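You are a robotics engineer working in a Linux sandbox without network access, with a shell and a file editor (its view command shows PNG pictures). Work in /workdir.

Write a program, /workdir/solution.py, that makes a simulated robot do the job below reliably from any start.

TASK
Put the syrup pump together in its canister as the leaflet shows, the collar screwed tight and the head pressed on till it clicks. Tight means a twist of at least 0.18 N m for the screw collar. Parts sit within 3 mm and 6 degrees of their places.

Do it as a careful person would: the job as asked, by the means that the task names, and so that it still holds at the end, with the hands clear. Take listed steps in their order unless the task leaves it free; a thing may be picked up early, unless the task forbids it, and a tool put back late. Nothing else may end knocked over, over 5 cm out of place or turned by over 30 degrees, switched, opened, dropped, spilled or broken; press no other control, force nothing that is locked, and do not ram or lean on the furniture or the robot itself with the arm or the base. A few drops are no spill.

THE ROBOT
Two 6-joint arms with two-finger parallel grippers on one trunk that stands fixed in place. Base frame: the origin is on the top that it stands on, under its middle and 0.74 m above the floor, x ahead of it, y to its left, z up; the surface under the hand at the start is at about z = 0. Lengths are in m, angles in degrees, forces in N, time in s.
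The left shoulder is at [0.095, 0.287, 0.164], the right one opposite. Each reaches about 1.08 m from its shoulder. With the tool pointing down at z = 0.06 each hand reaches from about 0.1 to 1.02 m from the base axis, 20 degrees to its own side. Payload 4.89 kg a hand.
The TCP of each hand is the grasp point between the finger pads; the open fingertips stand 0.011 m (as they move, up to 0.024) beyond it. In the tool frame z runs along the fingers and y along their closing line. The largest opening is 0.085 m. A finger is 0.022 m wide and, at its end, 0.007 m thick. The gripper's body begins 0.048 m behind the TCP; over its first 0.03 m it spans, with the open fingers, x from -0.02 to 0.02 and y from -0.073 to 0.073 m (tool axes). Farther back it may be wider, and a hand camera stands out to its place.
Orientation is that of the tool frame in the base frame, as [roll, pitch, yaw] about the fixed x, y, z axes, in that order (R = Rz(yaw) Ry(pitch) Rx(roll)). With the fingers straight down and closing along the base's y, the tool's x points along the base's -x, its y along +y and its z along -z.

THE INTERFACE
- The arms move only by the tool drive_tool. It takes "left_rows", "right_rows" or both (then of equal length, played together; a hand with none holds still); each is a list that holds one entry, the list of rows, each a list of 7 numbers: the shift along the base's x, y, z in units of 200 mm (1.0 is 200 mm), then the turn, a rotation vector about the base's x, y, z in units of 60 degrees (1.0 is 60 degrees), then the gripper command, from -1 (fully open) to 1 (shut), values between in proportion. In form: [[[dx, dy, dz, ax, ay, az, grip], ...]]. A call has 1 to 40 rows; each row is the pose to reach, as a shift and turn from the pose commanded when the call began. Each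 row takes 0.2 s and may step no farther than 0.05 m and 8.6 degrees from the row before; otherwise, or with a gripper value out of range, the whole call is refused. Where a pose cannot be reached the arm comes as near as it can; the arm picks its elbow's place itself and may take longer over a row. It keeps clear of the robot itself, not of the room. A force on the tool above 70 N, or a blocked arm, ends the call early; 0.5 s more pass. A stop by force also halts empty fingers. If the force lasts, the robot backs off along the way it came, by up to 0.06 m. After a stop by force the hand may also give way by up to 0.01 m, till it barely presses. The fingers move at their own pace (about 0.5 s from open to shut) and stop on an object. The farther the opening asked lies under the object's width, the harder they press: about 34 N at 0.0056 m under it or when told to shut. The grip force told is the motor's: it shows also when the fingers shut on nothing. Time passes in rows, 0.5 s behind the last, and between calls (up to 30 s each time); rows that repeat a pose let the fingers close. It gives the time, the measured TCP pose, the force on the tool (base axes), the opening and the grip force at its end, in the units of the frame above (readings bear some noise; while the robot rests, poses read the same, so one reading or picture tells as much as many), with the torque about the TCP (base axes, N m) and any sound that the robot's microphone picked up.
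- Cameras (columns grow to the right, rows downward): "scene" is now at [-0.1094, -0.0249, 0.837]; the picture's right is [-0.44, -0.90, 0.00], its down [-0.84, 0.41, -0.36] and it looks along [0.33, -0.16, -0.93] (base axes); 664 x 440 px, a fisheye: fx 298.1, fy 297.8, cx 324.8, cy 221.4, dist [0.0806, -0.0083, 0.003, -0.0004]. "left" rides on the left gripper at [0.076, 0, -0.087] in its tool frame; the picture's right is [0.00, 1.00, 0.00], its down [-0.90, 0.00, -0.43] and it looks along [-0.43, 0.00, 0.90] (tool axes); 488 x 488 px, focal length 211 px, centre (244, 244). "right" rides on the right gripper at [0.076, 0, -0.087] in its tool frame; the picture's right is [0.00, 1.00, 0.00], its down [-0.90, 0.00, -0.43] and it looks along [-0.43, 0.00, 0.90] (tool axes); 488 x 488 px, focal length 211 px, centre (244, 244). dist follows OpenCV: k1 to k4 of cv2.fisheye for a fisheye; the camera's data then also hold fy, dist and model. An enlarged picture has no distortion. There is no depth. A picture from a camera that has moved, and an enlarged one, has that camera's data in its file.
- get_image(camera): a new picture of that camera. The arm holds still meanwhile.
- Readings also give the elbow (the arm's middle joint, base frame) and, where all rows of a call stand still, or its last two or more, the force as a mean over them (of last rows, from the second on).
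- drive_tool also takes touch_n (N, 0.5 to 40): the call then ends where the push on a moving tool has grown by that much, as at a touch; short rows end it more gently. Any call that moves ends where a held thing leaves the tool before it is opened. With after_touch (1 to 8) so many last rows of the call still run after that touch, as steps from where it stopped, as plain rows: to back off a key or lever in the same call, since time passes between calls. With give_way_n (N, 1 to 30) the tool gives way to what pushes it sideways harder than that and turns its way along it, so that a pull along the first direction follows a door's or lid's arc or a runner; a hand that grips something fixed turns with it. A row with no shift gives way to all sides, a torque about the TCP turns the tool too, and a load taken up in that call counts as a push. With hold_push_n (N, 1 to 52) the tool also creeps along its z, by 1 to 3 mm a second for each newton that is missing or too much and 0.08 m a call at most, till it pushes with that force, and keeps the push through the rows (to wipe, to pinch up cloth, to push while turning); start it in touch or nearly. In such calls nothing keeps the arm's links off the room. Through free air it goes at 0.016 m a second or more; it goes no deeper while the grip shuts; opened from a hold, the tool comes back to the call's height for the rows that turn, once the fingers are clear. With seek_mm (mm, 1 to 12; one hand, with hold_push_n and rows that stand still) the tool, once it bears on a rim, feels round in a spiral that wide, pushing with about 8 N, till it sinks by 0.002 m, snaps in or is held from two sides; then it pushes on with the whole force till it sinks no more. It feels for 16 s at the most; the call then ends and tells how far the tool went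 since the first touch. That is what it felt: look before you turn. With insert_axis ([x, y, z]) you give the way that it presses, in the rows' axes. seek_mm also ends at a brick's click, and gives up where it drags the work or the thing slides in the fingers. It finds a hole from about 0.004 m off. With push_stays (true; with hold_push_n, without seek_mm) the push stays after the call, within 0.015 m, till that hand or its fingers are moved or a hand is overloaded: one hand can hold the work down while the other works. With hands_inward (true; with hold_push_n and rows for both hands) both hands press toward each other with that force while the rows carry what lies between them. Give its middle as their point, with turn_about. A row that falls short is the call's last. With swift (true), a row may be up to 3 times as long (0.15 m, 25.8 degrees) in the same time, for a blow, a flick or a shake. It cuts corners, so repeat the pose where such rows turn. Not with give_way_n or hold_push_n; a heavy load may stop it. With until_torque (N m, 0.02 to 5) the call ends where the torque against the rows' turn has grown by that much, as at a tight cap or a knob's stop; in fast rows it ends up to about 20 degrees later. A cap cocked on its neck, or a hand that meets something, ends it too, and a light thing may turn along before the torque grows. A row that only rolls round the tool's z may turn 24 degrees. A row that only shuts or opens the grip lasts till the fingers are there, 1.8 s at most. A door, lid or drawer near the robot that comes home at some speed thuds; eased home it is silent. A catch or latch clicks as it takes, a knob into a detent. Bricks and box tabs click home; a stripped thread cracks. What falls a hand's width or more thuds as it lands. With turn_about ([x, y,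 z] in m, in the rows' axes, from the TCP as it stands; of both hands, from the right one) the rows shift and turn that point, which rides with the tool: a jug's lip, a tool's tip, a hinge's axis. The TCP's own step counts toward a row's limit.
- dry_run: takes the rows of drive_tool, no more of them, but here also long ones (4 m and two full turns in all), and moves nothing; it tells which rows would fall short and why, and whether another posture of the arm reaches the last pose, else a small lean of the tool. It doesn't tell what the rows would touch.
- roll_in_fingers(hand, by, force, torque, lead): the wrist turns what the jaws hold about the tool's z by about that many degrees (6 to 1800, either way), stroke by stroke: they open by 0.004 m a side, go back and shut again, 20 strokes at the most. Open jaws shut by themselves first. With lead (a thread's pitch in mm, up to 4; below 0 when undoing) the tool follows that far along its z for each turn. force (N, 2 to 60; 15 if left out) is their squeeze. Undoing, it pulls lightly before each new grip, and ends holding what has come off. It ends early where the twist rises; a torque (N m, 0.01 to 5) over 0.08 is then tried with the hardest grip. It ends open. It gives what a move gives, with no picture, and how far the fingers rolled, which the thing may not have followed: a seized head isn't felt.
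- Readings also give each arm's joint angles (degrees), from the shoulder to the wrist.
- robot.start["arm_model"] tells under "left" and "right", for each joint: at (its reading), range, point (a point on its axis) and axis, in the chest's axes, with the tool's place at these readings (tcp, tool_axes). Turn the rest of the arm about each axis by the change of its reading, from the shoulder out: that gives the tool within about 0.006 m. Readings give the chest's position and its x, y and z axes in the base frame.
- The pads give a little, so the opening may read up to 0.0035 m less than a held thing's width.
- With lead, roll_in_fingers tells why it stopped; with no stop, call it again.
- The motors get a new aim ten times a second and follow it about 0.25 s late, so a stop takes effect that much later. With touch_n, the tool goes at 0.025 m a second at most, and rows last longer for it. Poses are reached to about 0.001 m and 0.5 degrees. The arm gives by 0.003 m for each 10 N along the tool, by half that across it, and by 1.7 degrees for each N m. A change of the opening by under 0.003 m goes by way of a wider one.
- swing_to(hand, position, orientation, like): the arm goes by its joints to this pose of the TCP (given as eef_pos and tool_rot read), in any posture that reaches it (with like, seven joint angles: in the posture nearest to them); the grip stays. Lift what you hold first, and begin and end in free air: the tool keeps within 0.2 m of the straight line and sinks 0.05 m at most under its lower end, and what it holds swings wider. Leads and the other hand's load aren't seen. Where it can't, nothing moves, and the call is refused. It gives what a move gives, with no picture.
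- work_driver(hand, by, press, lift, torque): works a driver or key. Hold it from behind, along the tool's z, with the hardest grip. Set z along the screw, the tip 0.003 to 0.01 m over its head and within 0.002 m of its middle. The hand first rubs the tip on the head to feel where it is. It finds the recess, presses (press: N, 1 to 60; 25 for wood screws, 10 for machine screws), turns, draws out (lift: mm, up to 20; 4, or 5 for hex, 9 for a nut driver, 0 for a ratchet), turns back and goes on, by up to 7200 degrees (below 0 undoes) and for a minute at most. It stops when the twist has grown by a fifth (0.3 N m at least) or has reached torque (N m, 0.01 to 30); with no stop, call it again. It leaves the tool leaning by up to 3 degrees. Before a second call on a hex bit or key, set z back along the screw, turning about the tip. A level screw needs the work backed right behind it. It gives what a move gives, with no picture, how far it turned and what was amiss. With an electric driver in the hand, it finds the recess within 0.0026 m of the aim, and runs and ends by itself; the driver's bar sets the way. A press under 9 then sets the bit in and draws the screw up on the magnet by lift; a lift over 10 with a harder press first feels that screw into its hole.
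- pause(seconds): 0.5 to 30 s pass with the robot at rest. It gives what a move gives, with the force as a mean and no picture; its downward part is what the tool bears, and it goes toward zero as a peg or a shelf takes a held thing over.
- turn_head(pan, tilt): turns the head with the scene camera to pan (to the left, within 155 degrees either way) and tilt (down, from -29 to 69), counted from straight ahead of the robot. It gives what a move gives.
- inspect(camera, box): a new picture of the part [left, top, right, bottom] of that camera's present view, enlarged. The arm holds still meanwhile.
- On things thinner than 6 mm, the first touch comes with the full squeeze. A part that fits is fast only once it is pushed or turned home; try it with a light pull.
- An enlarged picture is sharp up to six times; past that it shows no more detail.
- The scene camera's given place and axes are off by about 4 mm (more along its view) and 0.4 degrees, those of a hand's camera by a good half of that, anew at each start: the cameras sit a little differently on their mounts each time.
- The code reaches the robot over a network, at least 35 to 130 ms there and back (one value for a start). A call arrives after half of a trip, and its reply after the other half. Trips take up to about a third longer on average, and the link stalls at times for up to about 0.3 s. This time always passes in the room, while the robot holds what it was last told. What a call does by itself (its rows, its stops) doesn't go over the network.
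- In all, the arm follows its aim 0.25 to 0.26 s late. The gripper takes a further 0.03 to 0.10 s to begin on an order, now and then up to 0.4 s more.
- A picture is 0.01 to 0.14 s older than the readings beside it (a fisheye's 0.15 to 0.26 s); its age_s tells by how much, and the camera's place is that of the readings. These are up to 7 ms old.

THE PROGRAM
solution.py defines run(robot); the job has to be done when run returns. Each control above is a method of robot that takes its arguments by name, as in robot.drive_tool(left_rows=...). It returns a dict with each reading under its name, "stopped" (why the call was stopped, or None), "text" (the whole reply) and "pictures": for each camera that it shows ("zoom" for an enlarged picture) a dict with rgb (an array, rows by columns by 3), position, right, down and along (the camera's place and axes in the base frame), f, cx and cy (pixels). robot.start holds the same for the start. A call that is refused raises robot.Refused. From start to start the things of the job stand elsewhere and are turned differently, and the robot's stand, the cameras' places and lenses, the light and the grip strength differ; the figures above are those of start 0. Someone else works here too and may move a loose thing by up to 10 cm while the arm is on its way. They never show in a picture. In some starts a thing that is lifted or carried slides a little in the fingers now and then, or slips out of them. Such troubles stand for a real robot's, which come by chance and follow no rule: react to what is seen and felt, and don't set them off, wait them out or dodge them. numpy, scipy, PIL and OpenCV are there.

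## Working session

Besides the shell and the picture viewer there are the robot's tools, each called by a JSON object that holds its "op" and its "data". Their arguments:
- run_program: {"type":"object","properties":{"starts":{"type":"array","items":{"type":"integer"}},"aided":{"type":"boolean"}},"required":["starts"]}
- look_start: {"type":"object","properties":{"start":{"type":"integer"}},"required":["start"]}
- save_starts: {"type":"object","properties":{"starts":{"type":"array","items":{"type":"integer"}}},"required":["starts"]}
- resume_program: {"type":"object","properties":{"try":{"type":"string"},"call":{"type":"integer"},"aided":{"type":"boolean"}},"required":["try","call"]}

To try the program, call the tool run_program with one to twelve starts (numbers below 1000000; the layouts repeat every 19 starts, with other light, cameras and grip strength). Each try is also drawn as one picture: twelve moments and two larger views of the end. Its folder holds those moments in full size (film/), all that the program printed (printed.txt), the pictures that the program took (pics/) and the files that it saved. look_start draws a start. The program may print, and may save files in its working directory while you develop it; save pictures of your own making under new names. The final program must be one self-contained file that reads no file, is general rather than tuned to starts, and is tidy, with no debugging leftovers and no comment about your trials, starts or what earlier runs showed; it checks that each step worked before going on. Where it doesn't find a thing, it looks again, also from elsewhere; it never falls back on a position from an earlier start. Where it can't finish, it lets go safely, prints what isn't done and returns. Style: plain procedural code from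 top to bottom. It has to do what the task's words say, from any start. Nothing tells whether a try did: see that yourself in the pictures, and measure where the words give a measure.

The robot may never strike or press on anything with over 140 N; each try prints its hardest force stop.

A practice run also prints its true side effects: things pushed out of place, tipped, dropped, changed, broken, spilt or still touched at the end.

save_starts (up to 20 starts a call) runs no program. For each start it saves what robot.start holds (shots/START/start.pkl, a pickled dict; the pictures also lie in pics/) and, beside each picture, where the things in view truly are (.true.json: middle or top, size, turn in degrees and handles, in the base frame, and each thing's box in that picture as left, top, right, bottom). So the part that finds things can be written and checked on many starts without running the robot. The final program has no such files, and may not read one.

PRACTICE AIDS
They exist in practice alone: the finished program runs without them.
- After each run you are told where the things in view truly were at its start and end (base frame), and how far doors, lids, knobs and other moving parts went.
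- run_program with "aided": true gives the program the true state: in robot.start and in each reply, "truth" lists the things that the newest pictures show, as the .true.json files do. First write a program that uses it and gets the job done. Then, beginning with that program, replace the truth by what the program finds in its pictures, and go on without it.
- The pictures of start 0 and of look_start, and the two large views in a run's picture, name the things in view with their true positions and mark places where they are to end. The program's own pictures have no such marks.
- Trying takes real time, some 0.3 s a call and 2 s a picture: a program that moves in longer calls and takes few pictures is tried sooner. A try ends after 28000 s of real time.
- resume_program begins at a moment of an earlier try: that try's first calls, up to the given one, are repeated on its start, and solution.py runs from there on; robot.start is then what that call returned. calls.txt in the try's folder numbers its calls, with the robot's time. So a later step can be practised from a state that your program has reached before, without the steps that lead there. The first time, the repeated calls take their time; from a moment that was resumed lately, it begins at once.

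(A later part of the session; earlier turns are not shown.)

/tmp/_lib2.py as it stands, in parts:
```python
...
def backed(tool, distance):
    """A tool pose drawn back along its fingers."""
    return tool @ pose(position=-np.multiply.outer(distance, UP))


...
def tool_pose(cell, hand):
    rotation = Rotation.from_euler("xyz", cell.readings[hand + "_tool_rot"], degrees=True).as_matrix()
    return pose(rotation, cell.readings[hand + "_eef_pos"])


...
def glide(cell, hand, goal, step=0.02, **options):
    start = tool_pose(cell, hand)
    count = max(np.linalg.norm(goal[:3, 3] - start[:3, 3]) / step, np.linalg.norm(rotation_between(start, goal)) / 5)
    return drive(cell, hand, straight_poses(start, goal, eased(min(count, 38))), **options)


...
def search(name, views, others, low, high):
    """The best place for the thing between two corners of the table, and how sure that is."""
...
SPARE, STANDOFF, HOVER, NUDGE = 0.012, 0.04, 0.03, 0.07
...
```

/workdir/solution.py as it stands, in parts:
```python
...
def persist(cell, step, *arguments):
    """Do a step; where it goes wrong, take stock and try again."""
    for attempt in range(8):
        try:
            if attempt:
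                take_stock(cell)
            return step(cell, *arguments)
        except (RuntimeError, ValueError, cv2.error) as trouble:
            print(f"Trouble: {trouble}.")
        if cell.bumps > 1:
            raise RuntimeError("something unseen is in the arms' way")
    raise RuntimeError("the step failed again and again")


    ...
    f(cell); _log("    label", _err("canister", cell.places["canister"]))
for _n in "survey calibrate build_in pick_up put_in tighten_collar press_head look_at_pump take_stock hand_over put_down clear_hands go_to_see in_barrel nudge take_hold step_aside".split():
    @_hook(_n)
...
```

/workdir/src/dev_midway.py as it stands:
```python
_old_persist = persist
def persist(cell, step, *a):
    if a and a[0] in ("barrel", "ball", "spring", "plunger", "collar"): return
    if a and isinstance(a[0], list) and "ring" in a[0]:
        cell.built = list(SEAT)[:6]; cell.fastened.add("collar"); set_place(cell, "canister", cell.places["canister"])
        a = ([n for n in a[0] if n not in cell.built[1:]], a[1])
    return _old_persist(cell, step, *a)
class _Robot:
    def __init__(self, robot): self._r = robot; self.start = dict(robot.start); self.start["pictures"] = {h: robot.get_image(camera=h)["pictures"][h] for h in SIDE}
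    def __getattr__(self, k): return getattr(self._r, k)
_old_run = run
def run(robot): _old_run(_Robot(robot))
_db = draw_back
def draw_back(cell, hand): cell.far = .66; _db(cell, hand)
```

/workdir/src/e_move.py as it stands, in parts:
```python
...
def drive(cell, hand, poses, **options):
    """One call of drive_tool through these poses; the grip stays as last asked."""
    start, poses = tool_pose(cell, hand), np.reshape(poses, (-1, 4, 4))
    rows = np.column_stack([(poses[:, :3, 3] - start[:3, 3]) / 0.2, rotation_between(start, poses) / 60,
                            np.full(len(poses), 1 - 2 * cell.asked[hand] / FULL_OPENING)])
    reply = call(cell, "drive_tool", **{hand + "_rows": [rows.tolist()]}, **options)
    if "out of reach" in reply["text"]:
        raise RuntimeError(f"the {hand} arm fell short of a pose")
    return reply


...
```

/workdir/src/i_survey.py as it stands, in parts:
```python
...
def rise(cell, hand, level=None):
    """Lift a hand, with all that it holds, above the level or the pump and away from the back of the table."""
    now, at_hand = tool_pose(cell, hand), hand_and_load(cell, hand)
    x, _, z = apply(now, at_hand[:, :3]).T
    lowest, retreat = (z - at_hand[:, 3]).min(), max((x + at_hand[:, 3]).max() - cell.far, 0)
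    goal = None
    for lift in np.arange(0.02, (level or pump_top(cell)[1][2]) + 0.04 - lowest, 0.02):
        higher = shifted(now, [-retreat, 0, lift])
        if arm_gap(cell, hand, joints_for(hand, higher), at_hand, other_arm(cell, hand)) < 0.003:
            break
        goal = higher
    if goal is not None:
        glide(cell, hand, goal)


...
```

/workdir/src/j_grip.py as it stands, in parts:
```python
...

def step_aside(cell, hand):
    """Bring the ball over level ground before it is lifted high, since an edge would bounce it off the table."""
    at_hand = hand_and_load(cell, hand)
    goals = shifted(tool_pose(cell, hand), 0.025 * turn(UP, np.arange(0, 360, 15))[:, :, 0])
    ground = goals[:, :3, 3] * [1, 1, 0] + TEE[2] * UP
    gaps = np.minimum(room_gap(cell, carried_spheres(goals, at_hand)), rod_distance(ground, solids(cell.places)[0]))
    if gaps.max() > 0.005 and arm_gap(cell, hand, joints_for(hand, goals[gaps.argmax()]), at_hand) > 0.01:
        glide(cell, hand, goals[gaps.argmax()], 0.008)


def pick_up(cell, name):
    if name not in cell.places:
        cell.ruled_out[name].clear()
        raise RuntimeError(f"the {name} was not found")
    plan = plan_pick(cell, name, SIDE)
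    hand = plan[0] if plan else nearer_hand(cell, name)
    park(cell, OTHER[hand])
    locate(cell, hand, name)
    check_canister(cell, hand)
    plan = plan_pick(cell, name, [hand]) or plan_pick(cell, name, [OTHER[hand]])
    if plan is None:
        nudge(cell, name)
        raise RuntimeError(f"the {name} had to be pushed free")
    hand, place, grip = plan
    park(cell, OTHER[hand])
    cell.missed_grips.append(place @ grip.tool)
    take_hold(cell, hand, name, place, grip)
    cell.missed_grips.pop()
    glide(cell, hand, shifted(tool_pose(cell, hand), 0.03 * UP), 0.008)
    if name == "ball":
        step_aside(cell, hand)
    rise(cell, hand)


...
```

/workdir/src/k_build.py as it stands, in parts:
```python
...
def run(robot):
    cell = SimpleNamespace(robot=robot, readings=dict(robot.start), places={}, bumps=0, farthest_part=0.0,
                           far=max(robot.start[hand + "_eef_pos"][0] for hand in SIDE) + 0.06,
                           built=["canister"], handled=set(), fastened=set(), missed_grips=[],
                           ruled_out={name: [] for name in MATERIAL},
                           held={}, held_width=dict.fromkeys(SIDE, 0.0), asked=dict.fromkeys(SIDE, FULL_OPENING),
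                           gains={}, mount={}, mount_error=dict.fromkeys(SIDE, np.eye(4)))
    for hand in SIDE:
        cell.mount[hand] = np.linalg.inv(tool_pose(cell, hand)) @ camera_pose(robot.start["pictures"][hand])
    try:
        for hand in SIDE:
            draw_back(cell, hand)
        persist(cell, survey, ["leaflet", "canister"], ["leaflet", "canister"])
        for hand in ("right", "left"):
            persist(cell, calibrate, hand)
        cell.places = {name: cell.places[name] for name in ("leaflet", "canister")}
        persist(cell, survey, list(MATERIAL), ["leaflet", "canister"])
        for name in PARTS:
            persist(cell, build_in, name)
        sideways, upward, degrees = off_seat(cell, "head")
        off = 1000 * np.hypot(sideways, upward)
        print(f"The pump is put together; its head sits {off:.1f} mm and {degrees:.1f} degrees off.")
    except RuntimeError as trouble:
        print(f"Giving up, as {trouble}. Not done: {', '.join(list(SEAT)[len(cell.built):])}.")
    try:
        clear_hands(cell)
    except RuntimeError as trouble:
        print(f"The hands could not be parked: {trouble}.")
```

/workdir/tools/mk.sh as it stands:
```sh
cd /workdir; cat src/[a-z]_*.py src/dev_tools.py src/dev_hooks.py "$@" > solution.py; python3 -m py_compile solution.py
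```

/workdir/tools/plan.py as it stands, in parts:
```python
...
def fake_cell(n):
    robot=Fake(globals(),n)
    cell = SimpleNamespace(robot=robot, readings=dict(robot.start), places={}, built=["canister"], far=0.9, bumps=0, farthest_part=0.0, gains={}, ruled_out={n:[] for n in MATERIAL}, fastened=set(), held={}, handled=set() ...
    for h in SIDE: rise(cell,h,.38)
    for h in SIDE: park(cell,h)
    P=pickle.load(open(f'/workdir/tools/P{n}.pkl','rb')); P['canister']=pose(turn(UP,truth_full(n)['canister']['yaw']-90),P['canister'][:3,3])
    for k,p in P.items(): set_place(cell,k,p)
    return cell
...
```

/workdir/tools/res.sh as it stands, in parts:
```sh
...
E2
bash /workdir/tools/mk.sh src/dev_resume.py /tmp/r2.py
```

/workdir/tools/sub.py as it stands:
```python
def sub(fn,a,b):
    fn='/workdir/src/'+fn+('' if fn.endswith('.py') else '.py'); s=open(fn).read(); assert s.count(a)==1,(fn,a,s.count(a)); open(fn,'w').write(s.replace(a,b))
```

View /workdir/runs/044_start108/film.png

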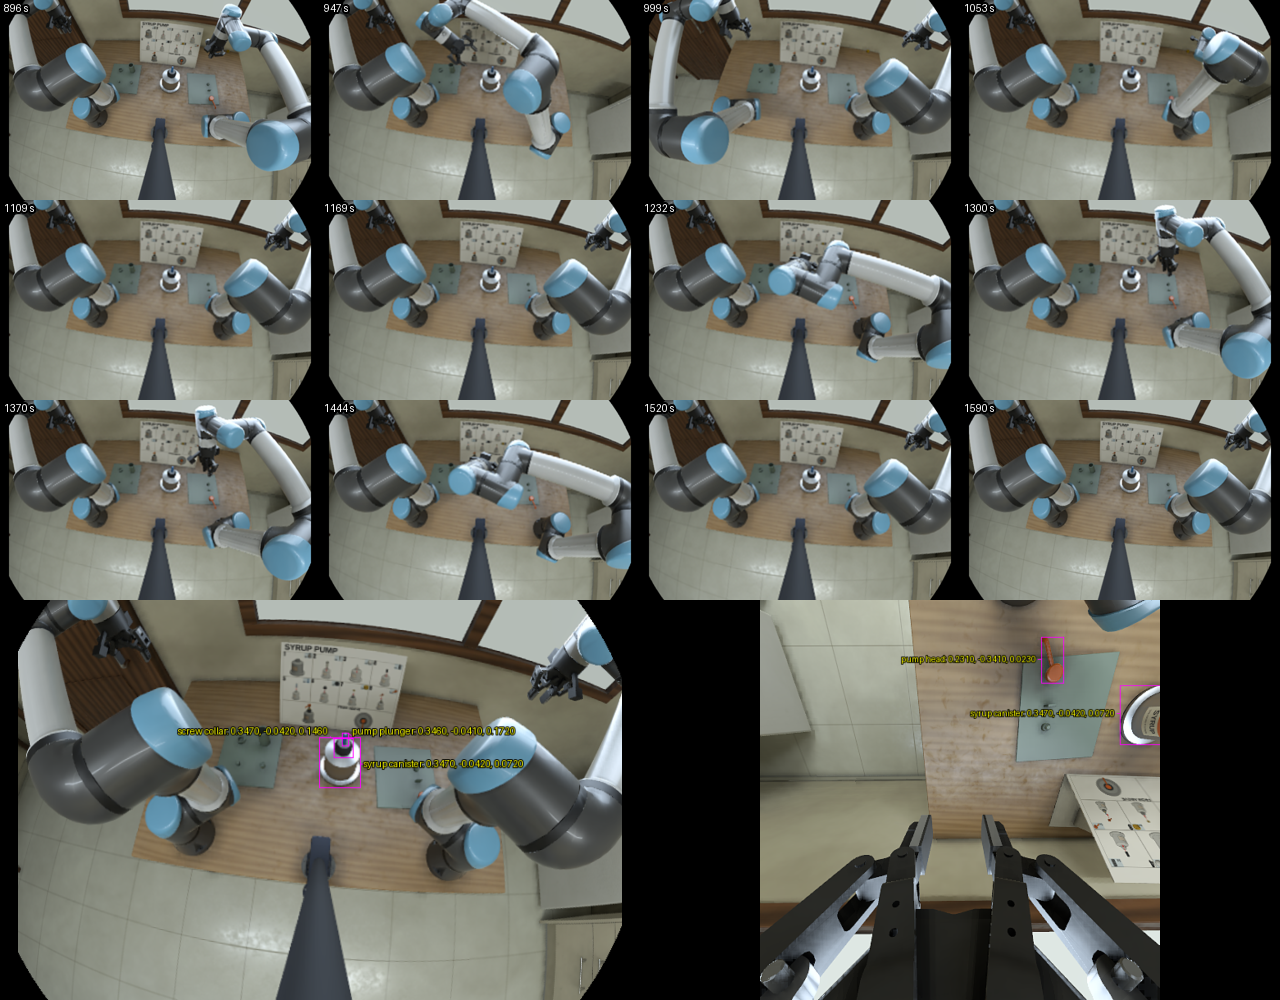

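```bash
cd /workdir; python3 - <<'E'
exec(open('tools/sub.py').read())
s=open('src/j_grip.py').read(); a=s.index('def step_aside'); b=s.index('def pick_up'); open('src/j_grip.py','w').write(s[:a]+s[b:])
sub('j_grip','''    if name == "ball":
        step_aside(cell, hand)
''','')
sub('dev_hooks',' step_aside"','"')
E
cat src/[a-z]_*.py > solution.py; python3 -m py_compile solution.py; cp solution.py old/solution_v3.py
```

```text
(no output)
```

{"op": "run_program", "data": {"starts": [113,114,115,116,117,118,119]}}

```text
start 113: the program ran to its end; ended at 923 s after 436 calls; force stops 0; side effects: pump ring is still touched; picture: runs/045_start113/film.png
truly, at the start (base frame, m): syrup canister middle [0.246, -0.057, 0.072], turned 129.0 degrees; pump barrel middle [0.548, 0.341, 0.015], turned 33.0 degrees; steel spring middle [0.442, 0.027, 0.021], turned -47.0 degrees; pump plunger middle [0.458, 0.183, 0.046], turned -77.0 degrees; portion ring middle [0.207, -0.301, 0.015], turned 89.0 degrees; screw collar middle [0.397, -0.105, 0.017], turned 32.0 degrees; pump head middle [0.34, -0.274, 0.023], turned -164.0 degrees; leaflet middle [0.613, -0.018, 0.133], turned -86.0 degrees; parts board middle [0.322, -0.297, 0.017], turned -84.0 degrees; parts board middle [0.36, 0.238, 0.042], turned -91.0 degrees
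truly, at the end (base frame, m): syrup canister middle [0.246, -0.058, 0.072], turned 128.0 degrees; pump barrel middle [0.246, -0.057, 0.093], turned -42.0 degrees; steel spring middle [0.246, -0.058, 0.113], turned -39.0 degrees; pump plunger middle [0.246, -0.057, 0.172], turned -103.0 degrees; portion ring middle [0.088, -0.526, 0.019], turned 44.0 degrees; screw collar middle [0.246, -0.058, 0.146], turned -48.0 degrees; pump head middle [0.34, -0.274, 0.023], turned -164.0 degrees; parts board middle [0.322, -0.297, 0.017], turned -84.0 degrees
Trouble: the barrel slipped out of the fingers.
The collar is tightened to 0.57 N m.
Trouble: the ring slipped out of the fingers.
Trouble: the right arm fell short of a pose.
Trouble: the right arm fell short of a pose.
Trouble: the right arm fell short of a pose.
Trouble: the right arm fell short of a pose.
Trouble: the right arm fell short of a pose.
Trouble: the right arm fell short of a pose.
Trouble: the right arm fell short of a pose.
Giving up, as the step failed again and again. Not done: ring, head.
The hands could not be parked: the right arm fell short of a pose.

start 114: the simulator could not run this start; take another

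start 115: the program ran to its end; ended at 1092 s after 561 calls; force stops 0; side effects: none; picture: runs/045_start115/film.png
truly, at the start (base frame, m): syrup canister middle [0.334, -0.099, 0.072], turned 54.0 degrees; pump barrel middle [0.46, 0.18, 0.023], turned 77.0 degrees; valve ball middle [0.315, 0.137, 0.027], turned -91.0 degrees; steel spring middle [0.364, 0.305, 0.029], turned -89.0 degrees; pump plunger middle [0.181, 0.226, 0.009], turned 179.0 degrees; screw collar middle [0.241, -0.343, 0.025], turned 53.0 degrees; pump head middle [0.362, -0.399, 0.023], turned -76.0 degrees; parts board middle [0.356, 0.196, 0.042], turned -91.0 degrees; leaflet middle [0.614, -0.107, 0.133], turned -91.0 degrees
truly, at the end (base frame, m): syrup canister middle [0.334, -0.099, 0.072], turned 54.0 degrees; pump barrel middle [0.333, -0.099, 0.093], turned -142.0 degrees; valve ball middle [0.333, -0.1, 0.085], turned -88.0 degrees; steel spring middle [0.334, -0.099, 0.113], turned 14.0 degrees; pump plunger middle [0.333, -0.099, 0.172], turned 168.0 degrees; portion ring middle [0.333, -0.099, 0.169], turned -65.0 degrees; screw collar middle [0.334, -0.099, 0.146], turned -107.0 degrees; pump head middle [0.357, -0.115, 0.212], turned 54.0 degrees; parts board middle [0.32, -0.413, 0.017], turned -113.0 degrees
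Trouble: the barrel slipped out of the fingers.
The collar is tightened to 0.48 N m.
Trouble: the head is not where it was.
The pump is put together; its head sits 0.6 mm and 2.4 degrees off.

start 116: the program ran to its end; ended at 939 s after 424 calls; force stops 0; side effects: none; picture: runs/045_start116/film.png
truly, at the start (base frame, m): syrup canister middle [0.281, -0.087, 0.072], turned -22.0 degrees; pump barrel middle [0.45, 0.341, 0.022], turned -120.0 degrees; valve ball middle [0.293, 0.202, 0.027], turned -102.0 degrees; steel spring middle [0.268, 0.328, 0.029], turned 83.0 degrees; pump plunger middle [0.214, 0.081, 0.038], turned 150.0 degrees; portion ring middle [0.152, -0.215, 0.007], turned -15.0 degrees; screw collar middle [0.432, -0.217, 0.025], turned -5.0 degrees; pump head middle [0.343, -0.427, 0.023], turned 84.0 degrees; leaflet middle [0.617, -0.061, 0.133], turned -92.0 degrees; parts board middle [0.345, 0.253, 0.042], turned -102.0 degrees; parts board middle [0.358, -0.32, 0.017], turned -90.0 degrees
truly, at the end (base frame, m): syrup canister middle [0.281, -0.087, 0.072], turned -22.0 degrees; pump barrel middle [0.282, -0.087, 0.093], turned -46.0 degrees; valve ball middle [0.282, -0.087, 0.085], turned 174.0 degrees; steel spring middle [0.281, -0.086, 0.113], turned -179.0 degrees; pump plunger middle [0.282, -0.086, 0.172], turned -179.0 degrees; portion ring middle [0.281, -0.087, 0.169], turned -29.0 degrees; screw collar middle [0.281, -0.087, 0.146], turned 117.0 degrees; pump head middle [0.27, -0.113, 0.212], turned -23.0 degrees
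The collar is tightened to 0.52 N m.
The pump is put together; its head sits 0.8 mm and 1.2 degrees off.

start 117: the program ran to its end; ended at 979 s after 456 calls; force stops 0; side effects: none; picture: runs/045_start117/film.png
truly, at the start (base frame, m): syrup canister middle [0.4, 0.022, 0.072], turned -3.0 degrees; pump barrel middle [0.419, 0.232, 0.022], turned 86.0 degrees; steel spring middle [0.226, 0.091, 0.021], turned 146.0 degrees; pump plunger middle [0.276, 0.071, 0.038], turned -94.0 degrees; portion ring middle [0.246, -0.051, 0.007], turned -113.0 degrees; screw collar middle [0.235, -0.28, 0.025], turned -60.0 degrees; pump head middle [0.461, -0.311, 0.018], turned 60.0 degrees; leaflet middle [0.602, 0.103, 0.133], turned -93.0 degrees; parts board middle [0.307, -0.271, 0.017], turned -77.0 degrees; parts board middle [0.341, 0.334, 0.042], turned -94.0 degrees
truly, at the end (base frame, m): syrup canister middle [0.4, 0.022, 0.072], turned -3.0 degrees; pump barrel middle [0.4, 0.022, 0.093], turned -71.0 degrees; pump plunger middle [0.399, 0.022, 0.172], turned 96.0 degrees; portion ring middle [0.399, 0.022, 0.169], turned -173.0 degrees; screw collar middle [0.4, 0.022, 0.146], turned -56.0 degrees; pump head middle [0.398, -0.007, 0.212], turned -3.0 degrees
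Trouble: the collar is not where it was.
The collar is tightened to 0.40 N m.
The pump is put together; its head sits 0.8 mm and 0.4 degrees off.

start 118: the program ran to its end; ended at 870 s after 391 calls; force stops 0; side effects: none; picture: runs/045_start118/film.png
truly, at the start (base frame, m): syrup canister middle [0.387, -0.069, 0.072], turned -32.0 degrees; pump barrel middle [0.275, 0.141, 0.017], turned 37.0 degrees; steel spring middle [0.406, 0.313, 0.029], turned 172.0 degrees; pump plunger middle [0.47, 0.076, 0.038], turned -149.0 degrees; portion ring middle [0.387, -0.195, 0.007], turned 125.0 degrees; screw collar middle [0.339, -0.29, 0.025], turned -73.0 degrees; pump head middle [0.411, -0.428, 0.023], turned -20.0 degrees; leaflet middle [0.613, -0.056, 0.133], turned -93.0 degrees; parts board middle [0.339, -0.335, 0.017], turned -92.0 degrees; parts board middle [0.313, 0.265, 0.042], turned -106.0 degrees
truly, at the end (base frame, m): syrup canister middle [0.387, -0.07, 0.072], turned -32.0 degrees; pump barrel middle [0.387, -0.07, 0.093], turned -27.0 degrees; steel spring middle [0.386, -0.069, 0.113], turned -17.0 degrees; pump plunger middle [0.387, -0.07, 0.172], turned -71.0 degrees; portion ring middle [0.387, -0.07, 0.169], turned 95.0 degrees; screw collar middle [0.387, -0.07, 0.146], turned 14.0 degrees; pump head middle [0.371, -0.094, 0.212], turned -33.0 degrees
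The collar is tightened to 0.46 N m.
The pump is put together; its head sits 0.6 mm and 0.5 degrees off.

start 119: the program ran to its end; ended at 881 s after 414 calls; force stops 0; side effects: none; picture: runs/045_start119/film.png
truly, at the start (base frame, m): syrup canister middle [0.394, 0.07, 0.072], turned -7.0 degrees; pump barrel middle [0.192, 0.233, 0.017], turned 136.0 degrees; steel spring middle [0.366, 0.244, 0.029], turned 82.0 degrees; pump plunger middle [0.287, 0.271, 0.046], turned 172.0 degrees; portion ring middle [0.406, -0.127, 0.015], turned 127.0 degrees; screw collar middle [0.444, -0.278, 0.025], turned 87.0 degrees; pump head middle [0.284, -0.201, 0.023], turned 120.0 degrees; leaflet middle [0.601, 0.112, 0.133], turned -94.0 degrees; parts board middle [0.338, -0.193, 0.017], turned -87.0 degrees
truly, at the end (base frame, m): syrup canister middle [0.394, 0.07, 0.072], turned -7.0 degrees; steel spring middle [0.393, 0.07, 0.113], turned 50.0 degrees; pump plunger middle [0.394, 0.07, 0.172], turned -172.0 degrees; portion ring middle [0.394, 0.069, 0.169], turned 127.0 degrees; screw collar middle [0.394, 0.07, 0.146], turned -137.0 degrees; pump head middle [0.39, 0.041, 0.212], turned -7.0 degrees
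The collar is tightened to 0.40 N m.
The pump is put together; its head sits 0.2 mm and 0.8 degrees off.
```

View /workdir/runs/045_start113/film.png

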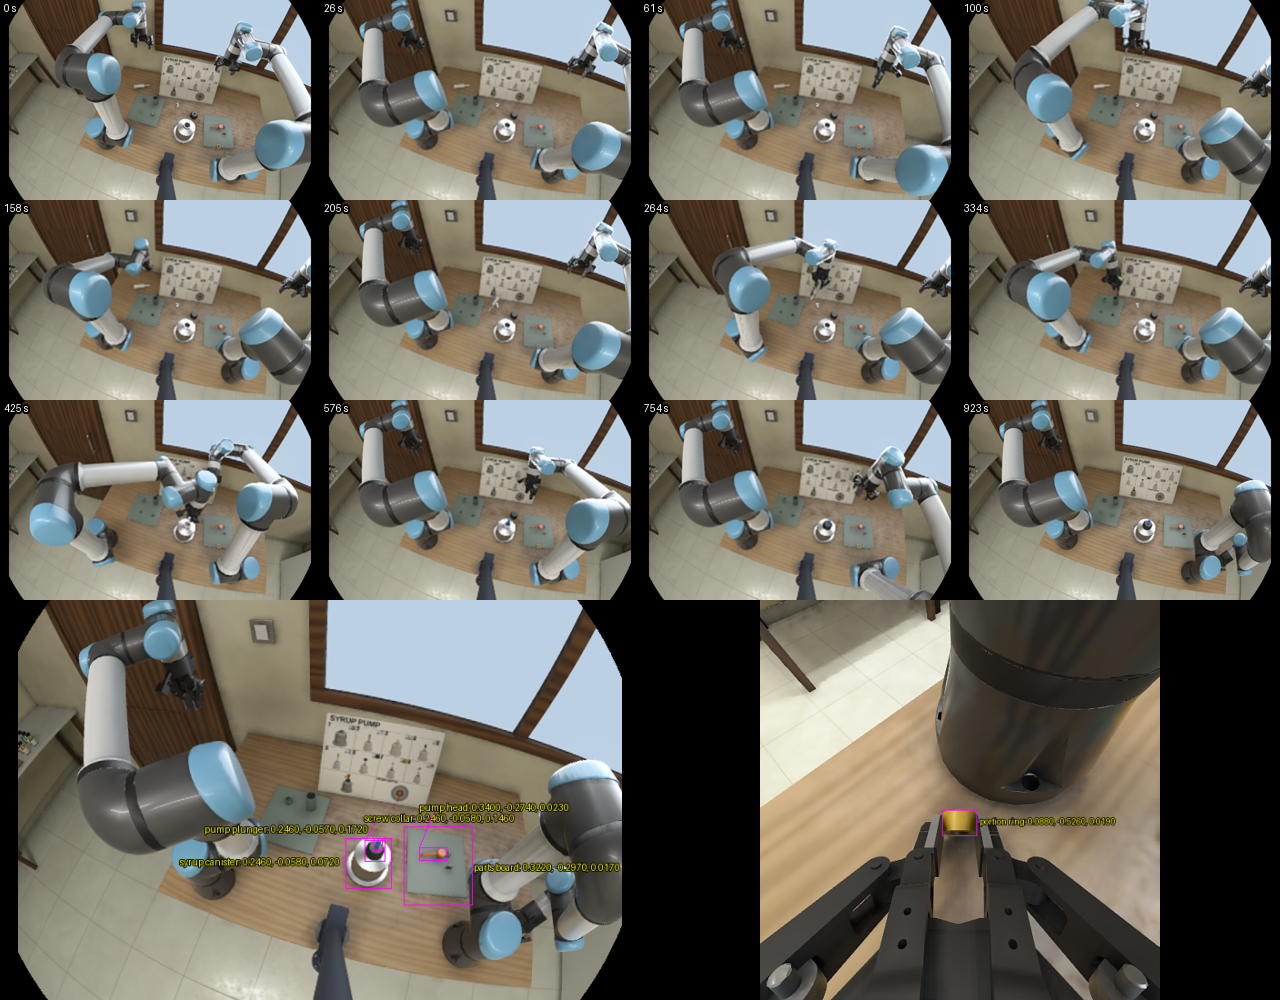

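```bash
cd /workdir; tail -85 runs/045_start113/calls.txt | grep -v inspect | tr '\n' ';'; grep -h "out of reach" runs/*/log.txt | cut -c1-260 | head -5
```

```text
352 781.0 s drive_tool;354 784.7 s drive_tool;357 805.8 s drive_tool;358 810.9 s drive_tool;360 811.9 s drive_tool;361 815.8 s drive_tool;362 816.5 s drive_tool;363 817.3 s drive_tool;364 818.1 s drive_tool;365 818.9 s drive_tool;366 819.6 s drive_tool;367 820.4 s drive_tool;368 821.4 s drive_tool;369 823.2 s drive_tool;370 826.4 s drive_tool;371 830.5 s drive_tool;372 833.5 s drive_tool;373 835.2 s pause;374 836.2 s drive_tool;375 837.6 s drive_tool;376 842.0 s drive_tool;377 846.2 s drive_tool;384 849.5 s drive_tool;391 852.9 s drive_tool;392 857.0 s drive_tool;399 860.5 s drive_tool;406 867.8 s drive_tool;408 872.4 s drive_tool;411 881.7 s drive_tool;412 884.7 s drive_tool;414 887.4 s drive_tool;417 897.3 s drive_tool;418 901.0 s drive_tool;420 905.0 s drive_tool;421 905.8 s drive_tool;422 906.7 s drive_tool;423 907.9 s drive_tool;424 909.5 s pause;425 910.3 s drive_tool;426 911.8 s pause;427 912.6 s drive_tool;428 914.2 s pause;429 915.0 s drive_tool;430 916.6 s pause;431 917.4 s drive_tool;432 919.0 s pause;433 919.8 s drive_tool;434 921.4 s pause;435 922.2 s drive_tool;436 923.0 s drive_tool;
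```

```bash
cd /workdir; python3 - <<'E'
import glob,re,collections,numpy as np
D=collections.defaultdict(list)
for f in sorted(glob.glob('runs/0*_start*/log.txt')):
    L=open(f).read().split('\n')
    for i,l in enumerate(L):
        m=re.search(r'TESTDROP (\w+) \[(.*?)\]',l)
        if m:
            p=np.array(m.group(2).split(),float)
            for x in L[i:]:
                k=re.search(r"find_between \['(survey|find_on_table)'\] "+m.group(1)+r" \S+ at \[(.*?)\].*err \[(.*?)\]",x)
                if k: q=np.array(k.group(2).split(),float)-np.array(k.group(3).split(),float); D[m.group(1)].append(int(np.linalg.norm((q-p)[:2]))); break
for k,v in D.items(): print(k,sorted(v))
exec(open('tools/sub.py').read())
sub('e_move','''    if "out of reach" in reply["text"]:
''','''    if "out of reach" in reply["text"]:
        cell.cornered.add(hand)
''')
sub('i_survey','''    """Lift a hand, with all that it holds, above the level or the pump and away from the back of the table."""
''','''    """Lift a hand, with all that it holds, above the level or the pump and away from the back of the table.

    A hand that has come up against the robot's own limits first backs out along its fingers."""
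    if hand in cell.cornered:
        cell.cornered.remove(hand)
        glide(cell, hand, backed(tool_pose(cell, hand), 2 * STANDOFF), 0.005, touch_n=5)
''')
sub('k_build','''places={}, bumps=0, farthest_part=0.0,''','''places={}, bumps=0, cornered=set(), farthest_part=0.0,''')
sub('dev_resume','bumps=0,','bumps=0, cornered=set(),')
E
sed -i 's/bumps=0/bumps=0, cornered=set()/' tools/plan.py tools/replay.py; bash tools/mk.sh src/dev_midway.py
```

```text
ball [0, 0, 5, 10, 12, 13, 15, 16, 18, 20, 21, 24, 32, 36, 36, 37, 46, 136, 139, 254, 267, 444, 683, 853, 1267]
plunger [5, 13, 14, 41, 53, 56, 62, 64, 115, 120, 122, 216, 266]
ring [1, 1, 4, 4, 5, 9, 24, 72, 74, 76, 142, 147, 156, 217]
barrel [9, 20, 23, 29, 31, 36, 36, 47, 57, 62, 151, 158]
head [25, 31, 32, 43, 47, 95, 100, 177]
collar [2, 4, 7, 8, 11, 12, 14, 46, 59, 99, 134, 147]
spring [5, 5, 14, 28, 49, 154]
```

{"op": "resume_program", "data": {"try": "045_start113", "call": 375, "aided": true}}

```text
start 113: the program ran to its end; ended at 1299 s after 289 calls; force stops 0; side effects: none; picture: runs/046_start113/film.png
truly, at the start (base frame, m): syrup canister middle [0.246, -0.057, 0.072], turned 129.0 degrees; pump barrel middle [0.548, 0.341, 0.015], turned 33.0 degrees; steel spring middle [0.442, 0.027, 0.021], turned -47.0 degrees; pump plunger middle [0.458, 0.183, 0.046], turned -77.0 degrees; portion ring middle [0.207, -0.301, 0.015], turned 89.0 degrees; screw collar middle [0.397, -0.105, 0.017], turned 32.0 degrees; pump head middle [0.34, -0.274, 0.023], turned -164.0 degrees; leaflet middle [0.613, -0.018, 0.133], turned -86.0 degrees; parts board middle [0.322, -0.297, 0.017], turned -84.0 degrees; parts board middle [0.36, 0.238, 0.042], turned -91.0 degrees
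truly, at the end (base frame, m): syrup canister middle [0.246, -0.058, 0.072], turned 128.0 degrees; pump plunger middle [0.246, -0.057, 0.172], turned -103.0 degrees; portion ring middle [0.246, -0.057, 0.169], turned 120.0 degrees; screw collar middle [0.246, -0.058, 0.146], turned -48.0 degrees; pump head middle [0.269, -0.039, 0.212], turned 128.0 degrees
Trouble: the right arm fell short of a pose.
Trouble: the right arm fell short of a pose.
Trouble: the right arm fell short of a pose.
Trouble: the ring slipped out of the fingers.
The pump is put together; its head sits 0.5 mm and 1.2 degrees off.
```

```bash
cd /workdir; grep -vE "find_at \['survey'\] (leaflet|canister|tube|pin|head)" runs/046_start113/log.txt | sed -n 11,62p | cut -c1-220
```

```text
  87   954     find_between ['find_on_table'] head 0.72 at [ 339.2 -274.2   20.6] tilt 1.0 err [-0.8 -0.2 -2.4] ttilt 0 dyaw 0.5
  87   954     find_between ['find_on_table'] ring 0.27 at [  89.3 -522.    14. ] tilt 85.6 err [0.3 4.  2. ] ttilt 90
  87   954 build_in ring
  87   954 pick_up ring
  87   954     plan ('right', 60, 7.0)
  91   982     find_at ['locate'] ring 0.90 at [  88.1 -526.3   11.5] tilt 89.4 err [-0.9 -0.3 -0.5] ttilt 90
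  91   982     find_between ['locate'] ring 0.90 at [  88.1 -526.3   11.5] tilt 89.4 err [-0.9 -0.3 -0.5] ttilt 90
  92   982     plan ('right', -45, 3.5)
  92   982 take_hold right ring
  95   997     find_at ['take_hold'] ring 0.92 at [  87.8 -525.6    9.6] tilt 90.4 err [-1.2  0.4 -2.4] ttilt 90
 104  1008     shut 0.0241 24.3 [0.2, 0.1, -1.0]
 105  1009   ! ['pick_up'] ["right hand out of reach, approached as far as the arm can: row 3 (row 3: the arm would meet the robot's body; short by 0.009 m and 0.0 degrees)"]
 105  1009   TROUBLE the right arm fell short of a pose ['pick_up', 'glide', 'drive']
 105  1009 take_stock
 107  1011   ! ['rise'] ["right hand out of reach, approached as far as the arm can: row 3 (row 3: the arm would meet the robot's body; short by 0.005 m and 0.0 degrees)"]
 107  1011   TROUBLE the right arm fell short of a pose ['take_stock', 'rise', 'glide', 'drive']
 107  1011 take_stock
 109  1014   ! ['rise'] ["right hand out of reach, approached as far as the arm can: row 2 (row 2: the arm would meet the robot's body; short by 0.004 m and 0.0 degrees)"]
 109  1014   TROUBLE the right arm fell short of a pose ['take_stock', 'rise', 'glide', 'drive']
 109  1014 take_stock
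 112  1023 survey
 142  1046 build_in ring
 142  1046 put_in
 143  1053   ! ['travel'] ['heard: thud', 'stopped in row 13 (right hand): the held thing left the tool; the commanded pose is now the measured one']
 143  1053   TROUBLE the ring slipped out of the fingers ['put_in', 'travel', 'drive', 'call']
 143  1053 take_stock
 145  1055 survey
 175  1077     find_between ['find_on_table'] ring 0.71 at [ 255.6 -210.7   17.7] tilt 90.3 err [-0.4  0.3 -2.3] ttilt 90
 175  1077 look_at_pump right ring
 180  1091     fit ['check_canister', 'look_at_pump'] canister 0.71 at [245.6 -58.   70.2] tilt 0.0 err [-0.4  0.  -1.8] ttilt 0 dyaw -38.0 moved [-0.2 -1.2 -0.3]
 180  1091     home_in ring 0.04 at [244.4 -58.1 159.7] tilt 3.9 err [-11.6 152.9 139.7] ttilt 90
 180  1091     home_in ring 0.03 at [247.  -57.9 174.9] tilt 6.3 err [ -9.  153.1 154.9] ttilt 90
 180  1091 build_in ring
 180  1091 pick_up ring
 180  1091     plan ('right', -75, 2.5)
 184  1105     find_at ['locate'] ring 0.76 at [ 255.5 -211.1   18.9] tilt 89.7 err [-0.5 -0.1 -1.1] ttilt 90
 184  1105     find_between ['locate'] ring 0.77 at [ 255.5 -211.1   18.9] tilt 90.2 err [-0.5 -0.1 -1.1] ttilt 90
 185  1105     fit ['check_canister', 'pick_up'] canister 0.70 at [245.6 -58.2  70.2] tilt 0.0 err [-0.4 -0.2 -1.8] ttilt 0 dyaw -38.0 moved [-0.1 -0.2 -0.3]
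 185  1105     plan ('right', -75, 2.5)
 185  1105 take_hold right ring
 188  1118     find_at ['take_hold'] ring 0.79 at [ 255.5 -211.3   17.5] tilt 89.8 err [-0.5 -0.3 -2.5] ttilt 90
 190  1122     shut 0.0242 24.1 [0.1, -0.7, 1.4]
 192  1127 put_in
 196  1137     fit ['check_canister', 'lower_in'] canister 0.68 at [245.9 -56.9  70.3] tilt 0.0 err [-0.1  1.1 -1.7] ttilt 0 dyaw -38.0 moved [ 0.3  1.3 -0.2]
 198  1137     fit ['lower_in', 'put_in'] plunger 0.68 at [245.  -57.8 171.1] tilt 0.2 err [-1.  -0.8 -0.9] ttilt 0 moved [-1.  -1.   0.1]
 200  1137     load ['lower_in'] ring 2 at [245.9 -59.7 244.3] tilt 4.6 err [-0.1  0.3 -0.7] ttilt 4
 205  1151     lowered True [245.7 -57.3 168.8] [0.2, 0.8, 0.4]
 209  1158 look_at_pump right ring
 215  1169     fit ['check_canister', 'look_at_pump'] canister 0.73 at [245.8 -57.8  70.5] tilt 0.0 err [-0.2  0.2 -1.5] ttilt 0 dyaw -38.0 moved [-0.1 -0.9 -0. ]
 215  1169     home_in ring 0.73 at [245.4 -58.3 168.4] tilt 1.3 err [-0.6 -0.3 -0.6] ttilt 0
 215  1169     home_in ring 0.73 at [245.4 -58.3 168.4] tilt 1.6 err [-0.6 -0.3 -0.6] ttilt 0
 215  1169 build_in head
```

```bash
cd /workdir; python3 - <<'E'
import glob,re,collections,numpy as np
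D=collections.defaultdict(list)
for f in sorted(glob.glob('runs/0[234]*_start*/log.txt')):
    L=open(f).read().split('\n'); name=None; plan=None
    for i,l in enumerate(L):
        m=re.search(r' (pick_up|build_in) (\w+)$',l)
        if m: name=m.group(2)
        m=re.search(r"plan \('\w+', (-?\d+), (\S+)\)",l)
        if m: plan=m.group(1)
        m=re.search(r'shut (\S+) (\S+)',l)
        if m and plan is not None:
            nxt=' '.join(L[i+1:i+5]); D[name].append((abs(int(plan)),round(1000*float(m.group(1)),1),round(float(m.group(2))),'SLIP' if 'slipped' in nxt and 'TESTDROP' not in nxt else '')); plan=None
for k,v in D.items():
    C=collections.defaultdict(list)
    for t,w,F,s in v: C[t].append((w,F,s))
    print(k)
    for t in sorted(C):
        w=[x[0] for x in C[t]]; F=[x[1] for x in C[t]]; print('   tilt',t,'n',len(w),'width',min(w),np.median(w),max(w),'force',min(F),np.median(F),max(F),[x for x in C[t] if x[2]])
E
```

```text
barrel
   tilt 75 n 30 width 9.9 28.7 29.1 force 20 31.0 45 [(28.5, 25, 'SLIP')]
   tilt 90 n 10 width 28.6 28.8 29.0 force 22 33.0 44 []
   tilt 105 n 2 width 9.8 19.200000000000003 28.6 force 20 27.5 35 []
   tilt 120 n 1 width 28.7 28.7 28.7 force 43 43.0 43 []
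ball
   tilt 0 n 39 width 13.8 13.9 14.4 force 20 32.0 45 []
   tilt 15 n 3 width 13.9 14.1 14.2 force 24 24.0 32 []
   tilt 45 n 5 width 0.3 14.1 14.4 force 20 25.0 31 []
spring
   tilt 0 n 18 width 19.9 20.6 21.0 force 20 24.5 43 []
   tilt 15 n 6 width 20.0 20.299999999999997 21.0 force 31 36.0 44 []
   tilt 90 n 2 width 20.0 20.45 20.9 force 22 23.5 25 []
   tilt 105 n 1 width 20.7 20.7 20.7 force 24 24.0 24 []
plunger
   tilt 0 n 18 width 11.7 12.0 12.2 force 19 30.5 44 []
   tilt 90 n 13 width 11.5 11.9 12.2 force 20 30.0 43 []
   tilt 105 n 4 width 12.1 21.55 21.7 force 22 22.5 35 []
collar
   tilt 0 n 21 width 52.3 53.0 54.3 force 19 33.0 42 [(53.1, 24, 'SLIP'), (52.8, 35, 'SLIP')]
   tilt 15 n 7 width 51.8 53.7 54.2 force 22 29.0 41 []
   tilt 30 n 3 width 52.2 53.3 53.7 force 20 43.0 44 []
   tilt 45 n 1 width 53.9 53.9 53.9 force 23 23.0 23 []
   tilt 135 n 2 width 53.7 53.85 54.0 force 23 27.5 32 []
   tilt 150 n 1 width 53.1 53.1 53.1 force 21 21.0 21 []
ring
   tilt 0 n 26 width 23.7 24.85 26.0 force 19 25.0 44 []
   tilt 15 n 2 width 25.4 25.45 25.5 force 24 31.0 38 []
   tilt 30 n 2 width 25.9 26.0 26.1 force 37 37.5 38 [(25.9, 37, 'SLIP')]
   tilt 45 n 1 width 24.1 24.1 24.1 force 24 24.0 24 []
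   tilt 60 n 1 width 23.8 23.8 23.8 force 19 19.0 19 []
   tilt 75 n 3 width 23.9 24.1 24.2 force 24 32.0 42 []
   tilt 90 n 4 width 23.8 23.9 24.2 force 22 26.5 35 []
head
   tilt 0 n 20 width 34.9 35.3 35.6 force 19 29.0 44 [(35.4, 24, 'SLIP')]
   tilt 15 n 5 width 35.0 35.4 35.8 force 22 24.0 34 []
   tilt 30 n 2 width 35.2 35.45 35.7 force 22 32.5 43 []
   tilt 75 n 2 width 21.1 21.35 21.6 force 23 23.5 24 []
   tilt 165 n 2 width 20.3 20.4 20.5 force 20 26.0 32 []
   tilt 180 n 2 width 20.1 20.25 20.4 force 24 33.5 43 []
None
   tilt 0 n 3 width 34.9 35.0 35.3 force 19 20.0 20 []
```

```bash
cd /workdir; python3 - <<'E'
exec(open('tools/sub.py').read())
sub('k_build','for attempt in range(8):','for attempt in range(12):')
E
cat src/[a-z]_*.py > solution.py; python3 -m py_compile solution.py; cp solution.py old/solution_v4.py
```

```text
(no output)
```

{"op": "run_program", "data": {"starts": [120,121,122,123,124,125,133]}}

```text
start 120: the program ran to its end; ended at 950 s after 478 calls; force stops 0; side effects: none; picture: runs/047_start120/film.png
truly, at the start (base frame, m): syrup canister middle [0.316, 0.016, 0.072], turned -126.0 degrees; pump barrel middle [0.264, 0.177, 0.015], turned 172.0 degrees; valve ball middle [0.284, 0.312, 0.027], turned -94.0 degrees; steel spring middle [0.367, 0.362, 0.029], turned 33.0 degrees; pump plunger middle [0.426, 0.416, 0.046], turned -135.0 degrees; portion ring middle [0.449, -0.232, 0.015], turned 136.0 degrees; screw collar middle [0.406, -0.327, 0.025], turned -170.0 degrees; pump head middle [0.217, -0.217, 0.023], turned -98.0 degrees; leaflet middle [0.608, 0.019, 0.133], turned -92.0 degrees; parts board middle [0.328, 0.369, 0.042], turned -94.0 degrees; parts board middle [0.343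, -0.235, 0.017], turned -78.0 degrees
truly, at the end (base frame, m): syrup canister middle [0.316, 0.016, 0.072], turned -127.0 degrees; pump barrel middle [0.316, 0.017, 0.093], turned -113.0 degrees; valve ball middle [0.315, 0.016, 0.085], turned 172.0 degrees; steel spring middle [0.316, 0.015, 0.113], turned -137.0 degrees; pump plunger middle [0.316, 0.016, 0.172], turned -117.0 degrees; portion ring middle [0.315, 0.016, 0.169], turned 139.0 degrees; screw collar middle [0.316, 0.016, 0.146], turned -90.0 degrees; pump head middle [0.293, 0.034, 0.212], turned -127.0 degrees
The collar is tightened to 0.38 N m.
Trouble: the head is not where it was.
The pump is put together; its head sits 1.0 mm and 1.0 degrees off.

start 121: the program ran to its end; ended at 968 s after 470 calls; force stops 0; side effects: none; picture: runs/047_start121/film.png
truly, at the start (base frame, m): syrup canister middle [0.19, -0.062, 0.072], turned 171.0 degrees; pump barrel middle [0.207, 0.278, 0.023], turned -72.0 degrees; steel spring middle [0.398, 0.253, 0.029], turned 105.0 degrees; pump plunger middle [0.384, 0.191, 0.046], turned -129.0 degrees; portion ring middle [0.316, 0.018, 0.007], turned 7.0 degrees; screw collar middle [0.379, -0.172, 0.017], turned -119.0 degrees; pump head middle [0.333, -0.442, 0.023], turned 115.0 degrees; leaflet middle [0.568, -0.067, 0.133], turned -90.0 degrees; parts board middle [0.301, 0.186, 0.042], turned -89.0 degrees; parts board middle [0.262, -0.364, 0.017], turned -100.0 degrees
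truly, at the end (base frame, m): syrup canister middle [0.19, -0.062, 0.072], turned 171.0 degrees; steel spring middle [0.19, -0.061, 0.113], turned -40.0 degrees; pump plunger middle [0.19, -0.061, 0.172], turned 20.0 degrees; portion ring middle [0.19, -0.061, 0.169], turned 23.0 degrees; screw collar middle [0.19, -0.062, 0.146], turned 108.0 degrees; pump head middle [0.195, -0.032, 0.212], turned 171.0 degrees
The collar is tightened to 0.46 N m.
The pump is put together; its head sits 0.3 mm and 2.0 degrees off.

start 122: the program ran to its end; ended at 999 s after 472 calls; force stops 0; side effects: none; picture: runs/047_start122/film.png
truly, at the start (base frame, m): syrup canister middle [0.344, 0.003, 0.072], turned -106.0 degrees; pump barrel middle [0.322, 0.213, 0.022], turned 94.0 degrees; steel spring middle [0.194, 0.227, 0.029], turned -86.0 degrees; pump plunger middle [0.244, 0.328, 0.046], turned -33.0 degrees; portion ring middle [0.217, -0.231, 0.015], turned 118.0 degrees; screw collar middle [0.199, -0.372, 0.025], turned 49.0 degrees; pump head middle [0.399, -0.355, 0.023], turned 161.0 degrees; leaflet middle [0.562, 0.036, 0.133], turned -88.0 degrees; parts board middle [0.304, 0.307, 0.042], turned -86.0 degrees; parts board middle [0.28, -0.317, 0.017], turned -72.0 degrees
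truly, at the end (base frame, m): syrup canister middle [0.344, 0.003, 0.072], turned -106.0 degrees; pump barrel middle [0.344, 0.003, 0.093], turned -26.0 degrees; pump plunger middle [0.344, 0.003, 0.172], turned -161.0 degrees; portion ring middle [0.344, 0.003, 0.169], turned 169.0 degrees; screw collar middle [0.344, 0.003, 0.146], turned 37.0 degrees; pump head middle [0.316, 0.011, 0.212], turned -106.0 degrees
The collar is tightened to 0.38 N m.
Trouble: the ring is not where it was.
The pump is put together; its head sits 0.6 mm and 1.3 degrees off.

start 123: the program ran to its end; ended at 856 s after 408 calls; force stops 0; side effects: none; picture: runs/047_start123/film.png
truly, at the start (base frame, m): syrup canister middle [0.378, -0.051, 0.072], turned 135.0 degrees; pump barrel middle [0.249, 0.262, 0.023], turned 5.0 degrees; valve ball middle [0.318, 0.147, 0.027], turned -88.0 degrees; steel spring middle [0.237, 0.032, 0.021], turned -63.0 degrees; pump plunger middle [0.333, 0.189, 0.046], turned -164.0 degrees; portion ring middle [0.432, -0.414, 0.015], turned -125.0 degrees; screw collar middle [0.339, -0.219, 0.017], turned 124.0 degrees; pump head middle [0.388, -0.534, 0.018], turned -6.0 degrees; leaflet middle [0.631, -0.131, 0.133], turned -89.0 degrees; parts board middle [0.356, 0.208, 0.042], turned -88.0 degrees
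truly, at the end (base frame, m): syrup canister middle [0.377, -0.051, 0.072], turned 132.0 degrees; pump barrel middle [0.377, -0.05, 0.093], turned -74.0 degrees; valve ball middle [0.377, -0.051, 0.085], turned -177.0 degrees; pump plunger middle [0.378, -0.05, 0.172], turned -17.0 degrees; portion ring middle [0.377, -0.051, 0.169], turned -64.0 degrees; screw collar middle [0.377, -0.051, 0.146], turned -56.0 degrees; pump head middle [0.399, -0.031, 0.212], turned 133.0 degrees; parts board middle [0.342, -0.411, 0.017], turned -75.0 degrees
The collar is tightened to 0.55 N m.
The pump is put together; its head sits 0.9 mm and 0.9 degrees off.

start 124: the program ran to its end; ended at 1032 s after 438 calls; force stops 0; side effects: none; picture: runs/047_start124/film.png
truly, at the start (base frame, m): syrup canister middle [0.279, -0.047, 0.072], turned 102.0 degrees; pump barrel middle [0.358, -0.179, 0.015], turned 31.0 degrees; steel spring middle [0.147, 0.128, 0.029], turned 136.0 degrees; pump plunger middle [0.345, 0.334, 0.046], turned 85.0 degrees; portion ring middle [0.394, -0.041, 0.007], turned 89.0 degrees; screw collar middle [0.213, -0.423, 0.025], turned -64.0 degrees; pump head middle [0.202, -0.188, 0.015], turned 88.0 degrees; leaflet middle [0.556, -0.151, 0.133], turned -93.0 degrees; parts board middle [0.305, -0.378, 0.017], turned -91.0 degrees
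truly, at the end (base frame, m): syrup canister middle [0.279, -0.048, 0.072], turned 101.0 degrees; pump barrel middle [0.279, -0.048, 0.093], turned 141.0 degrees; pump plunger middle [0.279, -0.048, 0.172], turned -20.0 degrees; portion ring middle [0.279, -0.048, 0.169], turned -2.0 degrees; screw collar middle [0.279, -0.048, 0.146], turned -92.0 degrees; pump head middle [0.307, -0.042, 0.212], turned 101.0 degrees
The collar is tightened to 0.39 N m.
The pump is put together; its head sits 0.6 mm and 1.0 degrees off.

start 125: the program ran to its end; ended at 992 s after 500 calls; force stops 0; side effects: none; picture: runs/047_start125/film.png
truly, at the start (base frame, m): syrup canister middle [0.313, -0.03, 0.072], turned 46.0 degrees; pump barrel middle [0.364, 0.18, 0.023], turned -170.0 degrees; valve ball middle [0.309, 0.135, 0.027], turned -91.0 degrees; steel spring middle [0.409, 0.3, 0.029], turned 89.0 degrees; pump plunger middle [0.174, 0.219, 0.009], turned -91.0 degrees; portion ring middle [0.263, -0.213, 0.015], turned -98.0 degrees; screw collar middle [0.376, -0.227, 0.025], turned -115.0 degrees; pump head middle [0.286, -0.346, 0.023], turned 174.0 degrees; leaflet middle [0.609, -0.012, 0.133], turned -92.0 degrees; parts board middle [0.352, -0.295, 0.017], turned -88.0 degrees; parts board middle [0.35, 0.195, 0.042], turned -91.0 degrees
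truly, at the end (base frame, m): syrup canister middle [0.313, -0.03, 0.072], turned 46.0 degrees; pump barrel middle [0.313, -0.031, 0.093], turned -43.0 degrees; valve ball middle [0.313, -0.031, 0.085], turned -148.0 degrees; steel spring middle [0.312, -0.031, 0.113], turned -118.0 degrees; pump plunger middle [0.313, -0.031, 0.172], turned 176.0 degrees; portion ring middle [0.313, -0.03, 0.169], turned -14.0 degrees; screw collar middle [0.313, -0.03, 0.146], turned 45.0 degrees; pump head middle [0.334, -0.051, 0.212], turned 46.0 degrees
The collar is tightened to 0.37 N m.
Trouble: the ring slipped out of the fingers.
The pump is put together; its head sits 0.3 mm and 0.7 degrees off.

start 133: the program ran to its end; ended at 878 s after 438 calls; force stops 0; side effects: none; picture: runs/047_start133/film.png
truly, at the start (base frame, m): syrup canister middle [0.372, 0.05, 0.072], turned -165.0 degrees; pump barrel middle [0.374, 0.18, 0.015], turned 80.0 degrees; valve ball middle [0.318, 0.26, 0.027], turned -90.0 degrees; steel spring middle [0.131, 0.205, 0.021], turned 9.0 degrees; pump plunger middle [0.462, 0.159, 0.009], turned -178.0 degrees; portion ring middle [0.431, -0.07, 0.007], turned 164.0 degrees; screw collar middle [0.247, -0.198, 0.025], turned 158.0 degrees; pump head middle [0.223, -0.104, 0.015], turned -99.0 degrees; leaflet middle [0.592, 0.103, 0.133], turned -91.0 degrees; parts board middle [0.358, 0.32, 0.042], turned -90.0 degrees; parts board middle [0.308, -0.259, 0.017], turned -102.0 degrees
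truly, at the end (base frame, m): syrup canister middle [0.372, 0.05, 0.072], turned -166.0 degrees; pump barrel middle [0.372, 0.05, 0.093], turned -43.0 degrees; valve ball middle [0.373, 0.05, 0.085], turned 23.0 degrees; pump plunger middle [0.373, 0.05, 0.172], turned -150.0 degrees; portion ring middle [0.372, 0.05, 0.169], turned 144.0 degrees; screw collar middle [0.372, 0.05, 0.146], turned -95.0 degrees; pump head middle [0.366, 0.078, 0.212], turned -166.0 degrees
The collar is tightened to 0.53 N m.
The pump is put together; its head sits 0.4 mm and 0.9 degrees off.
```

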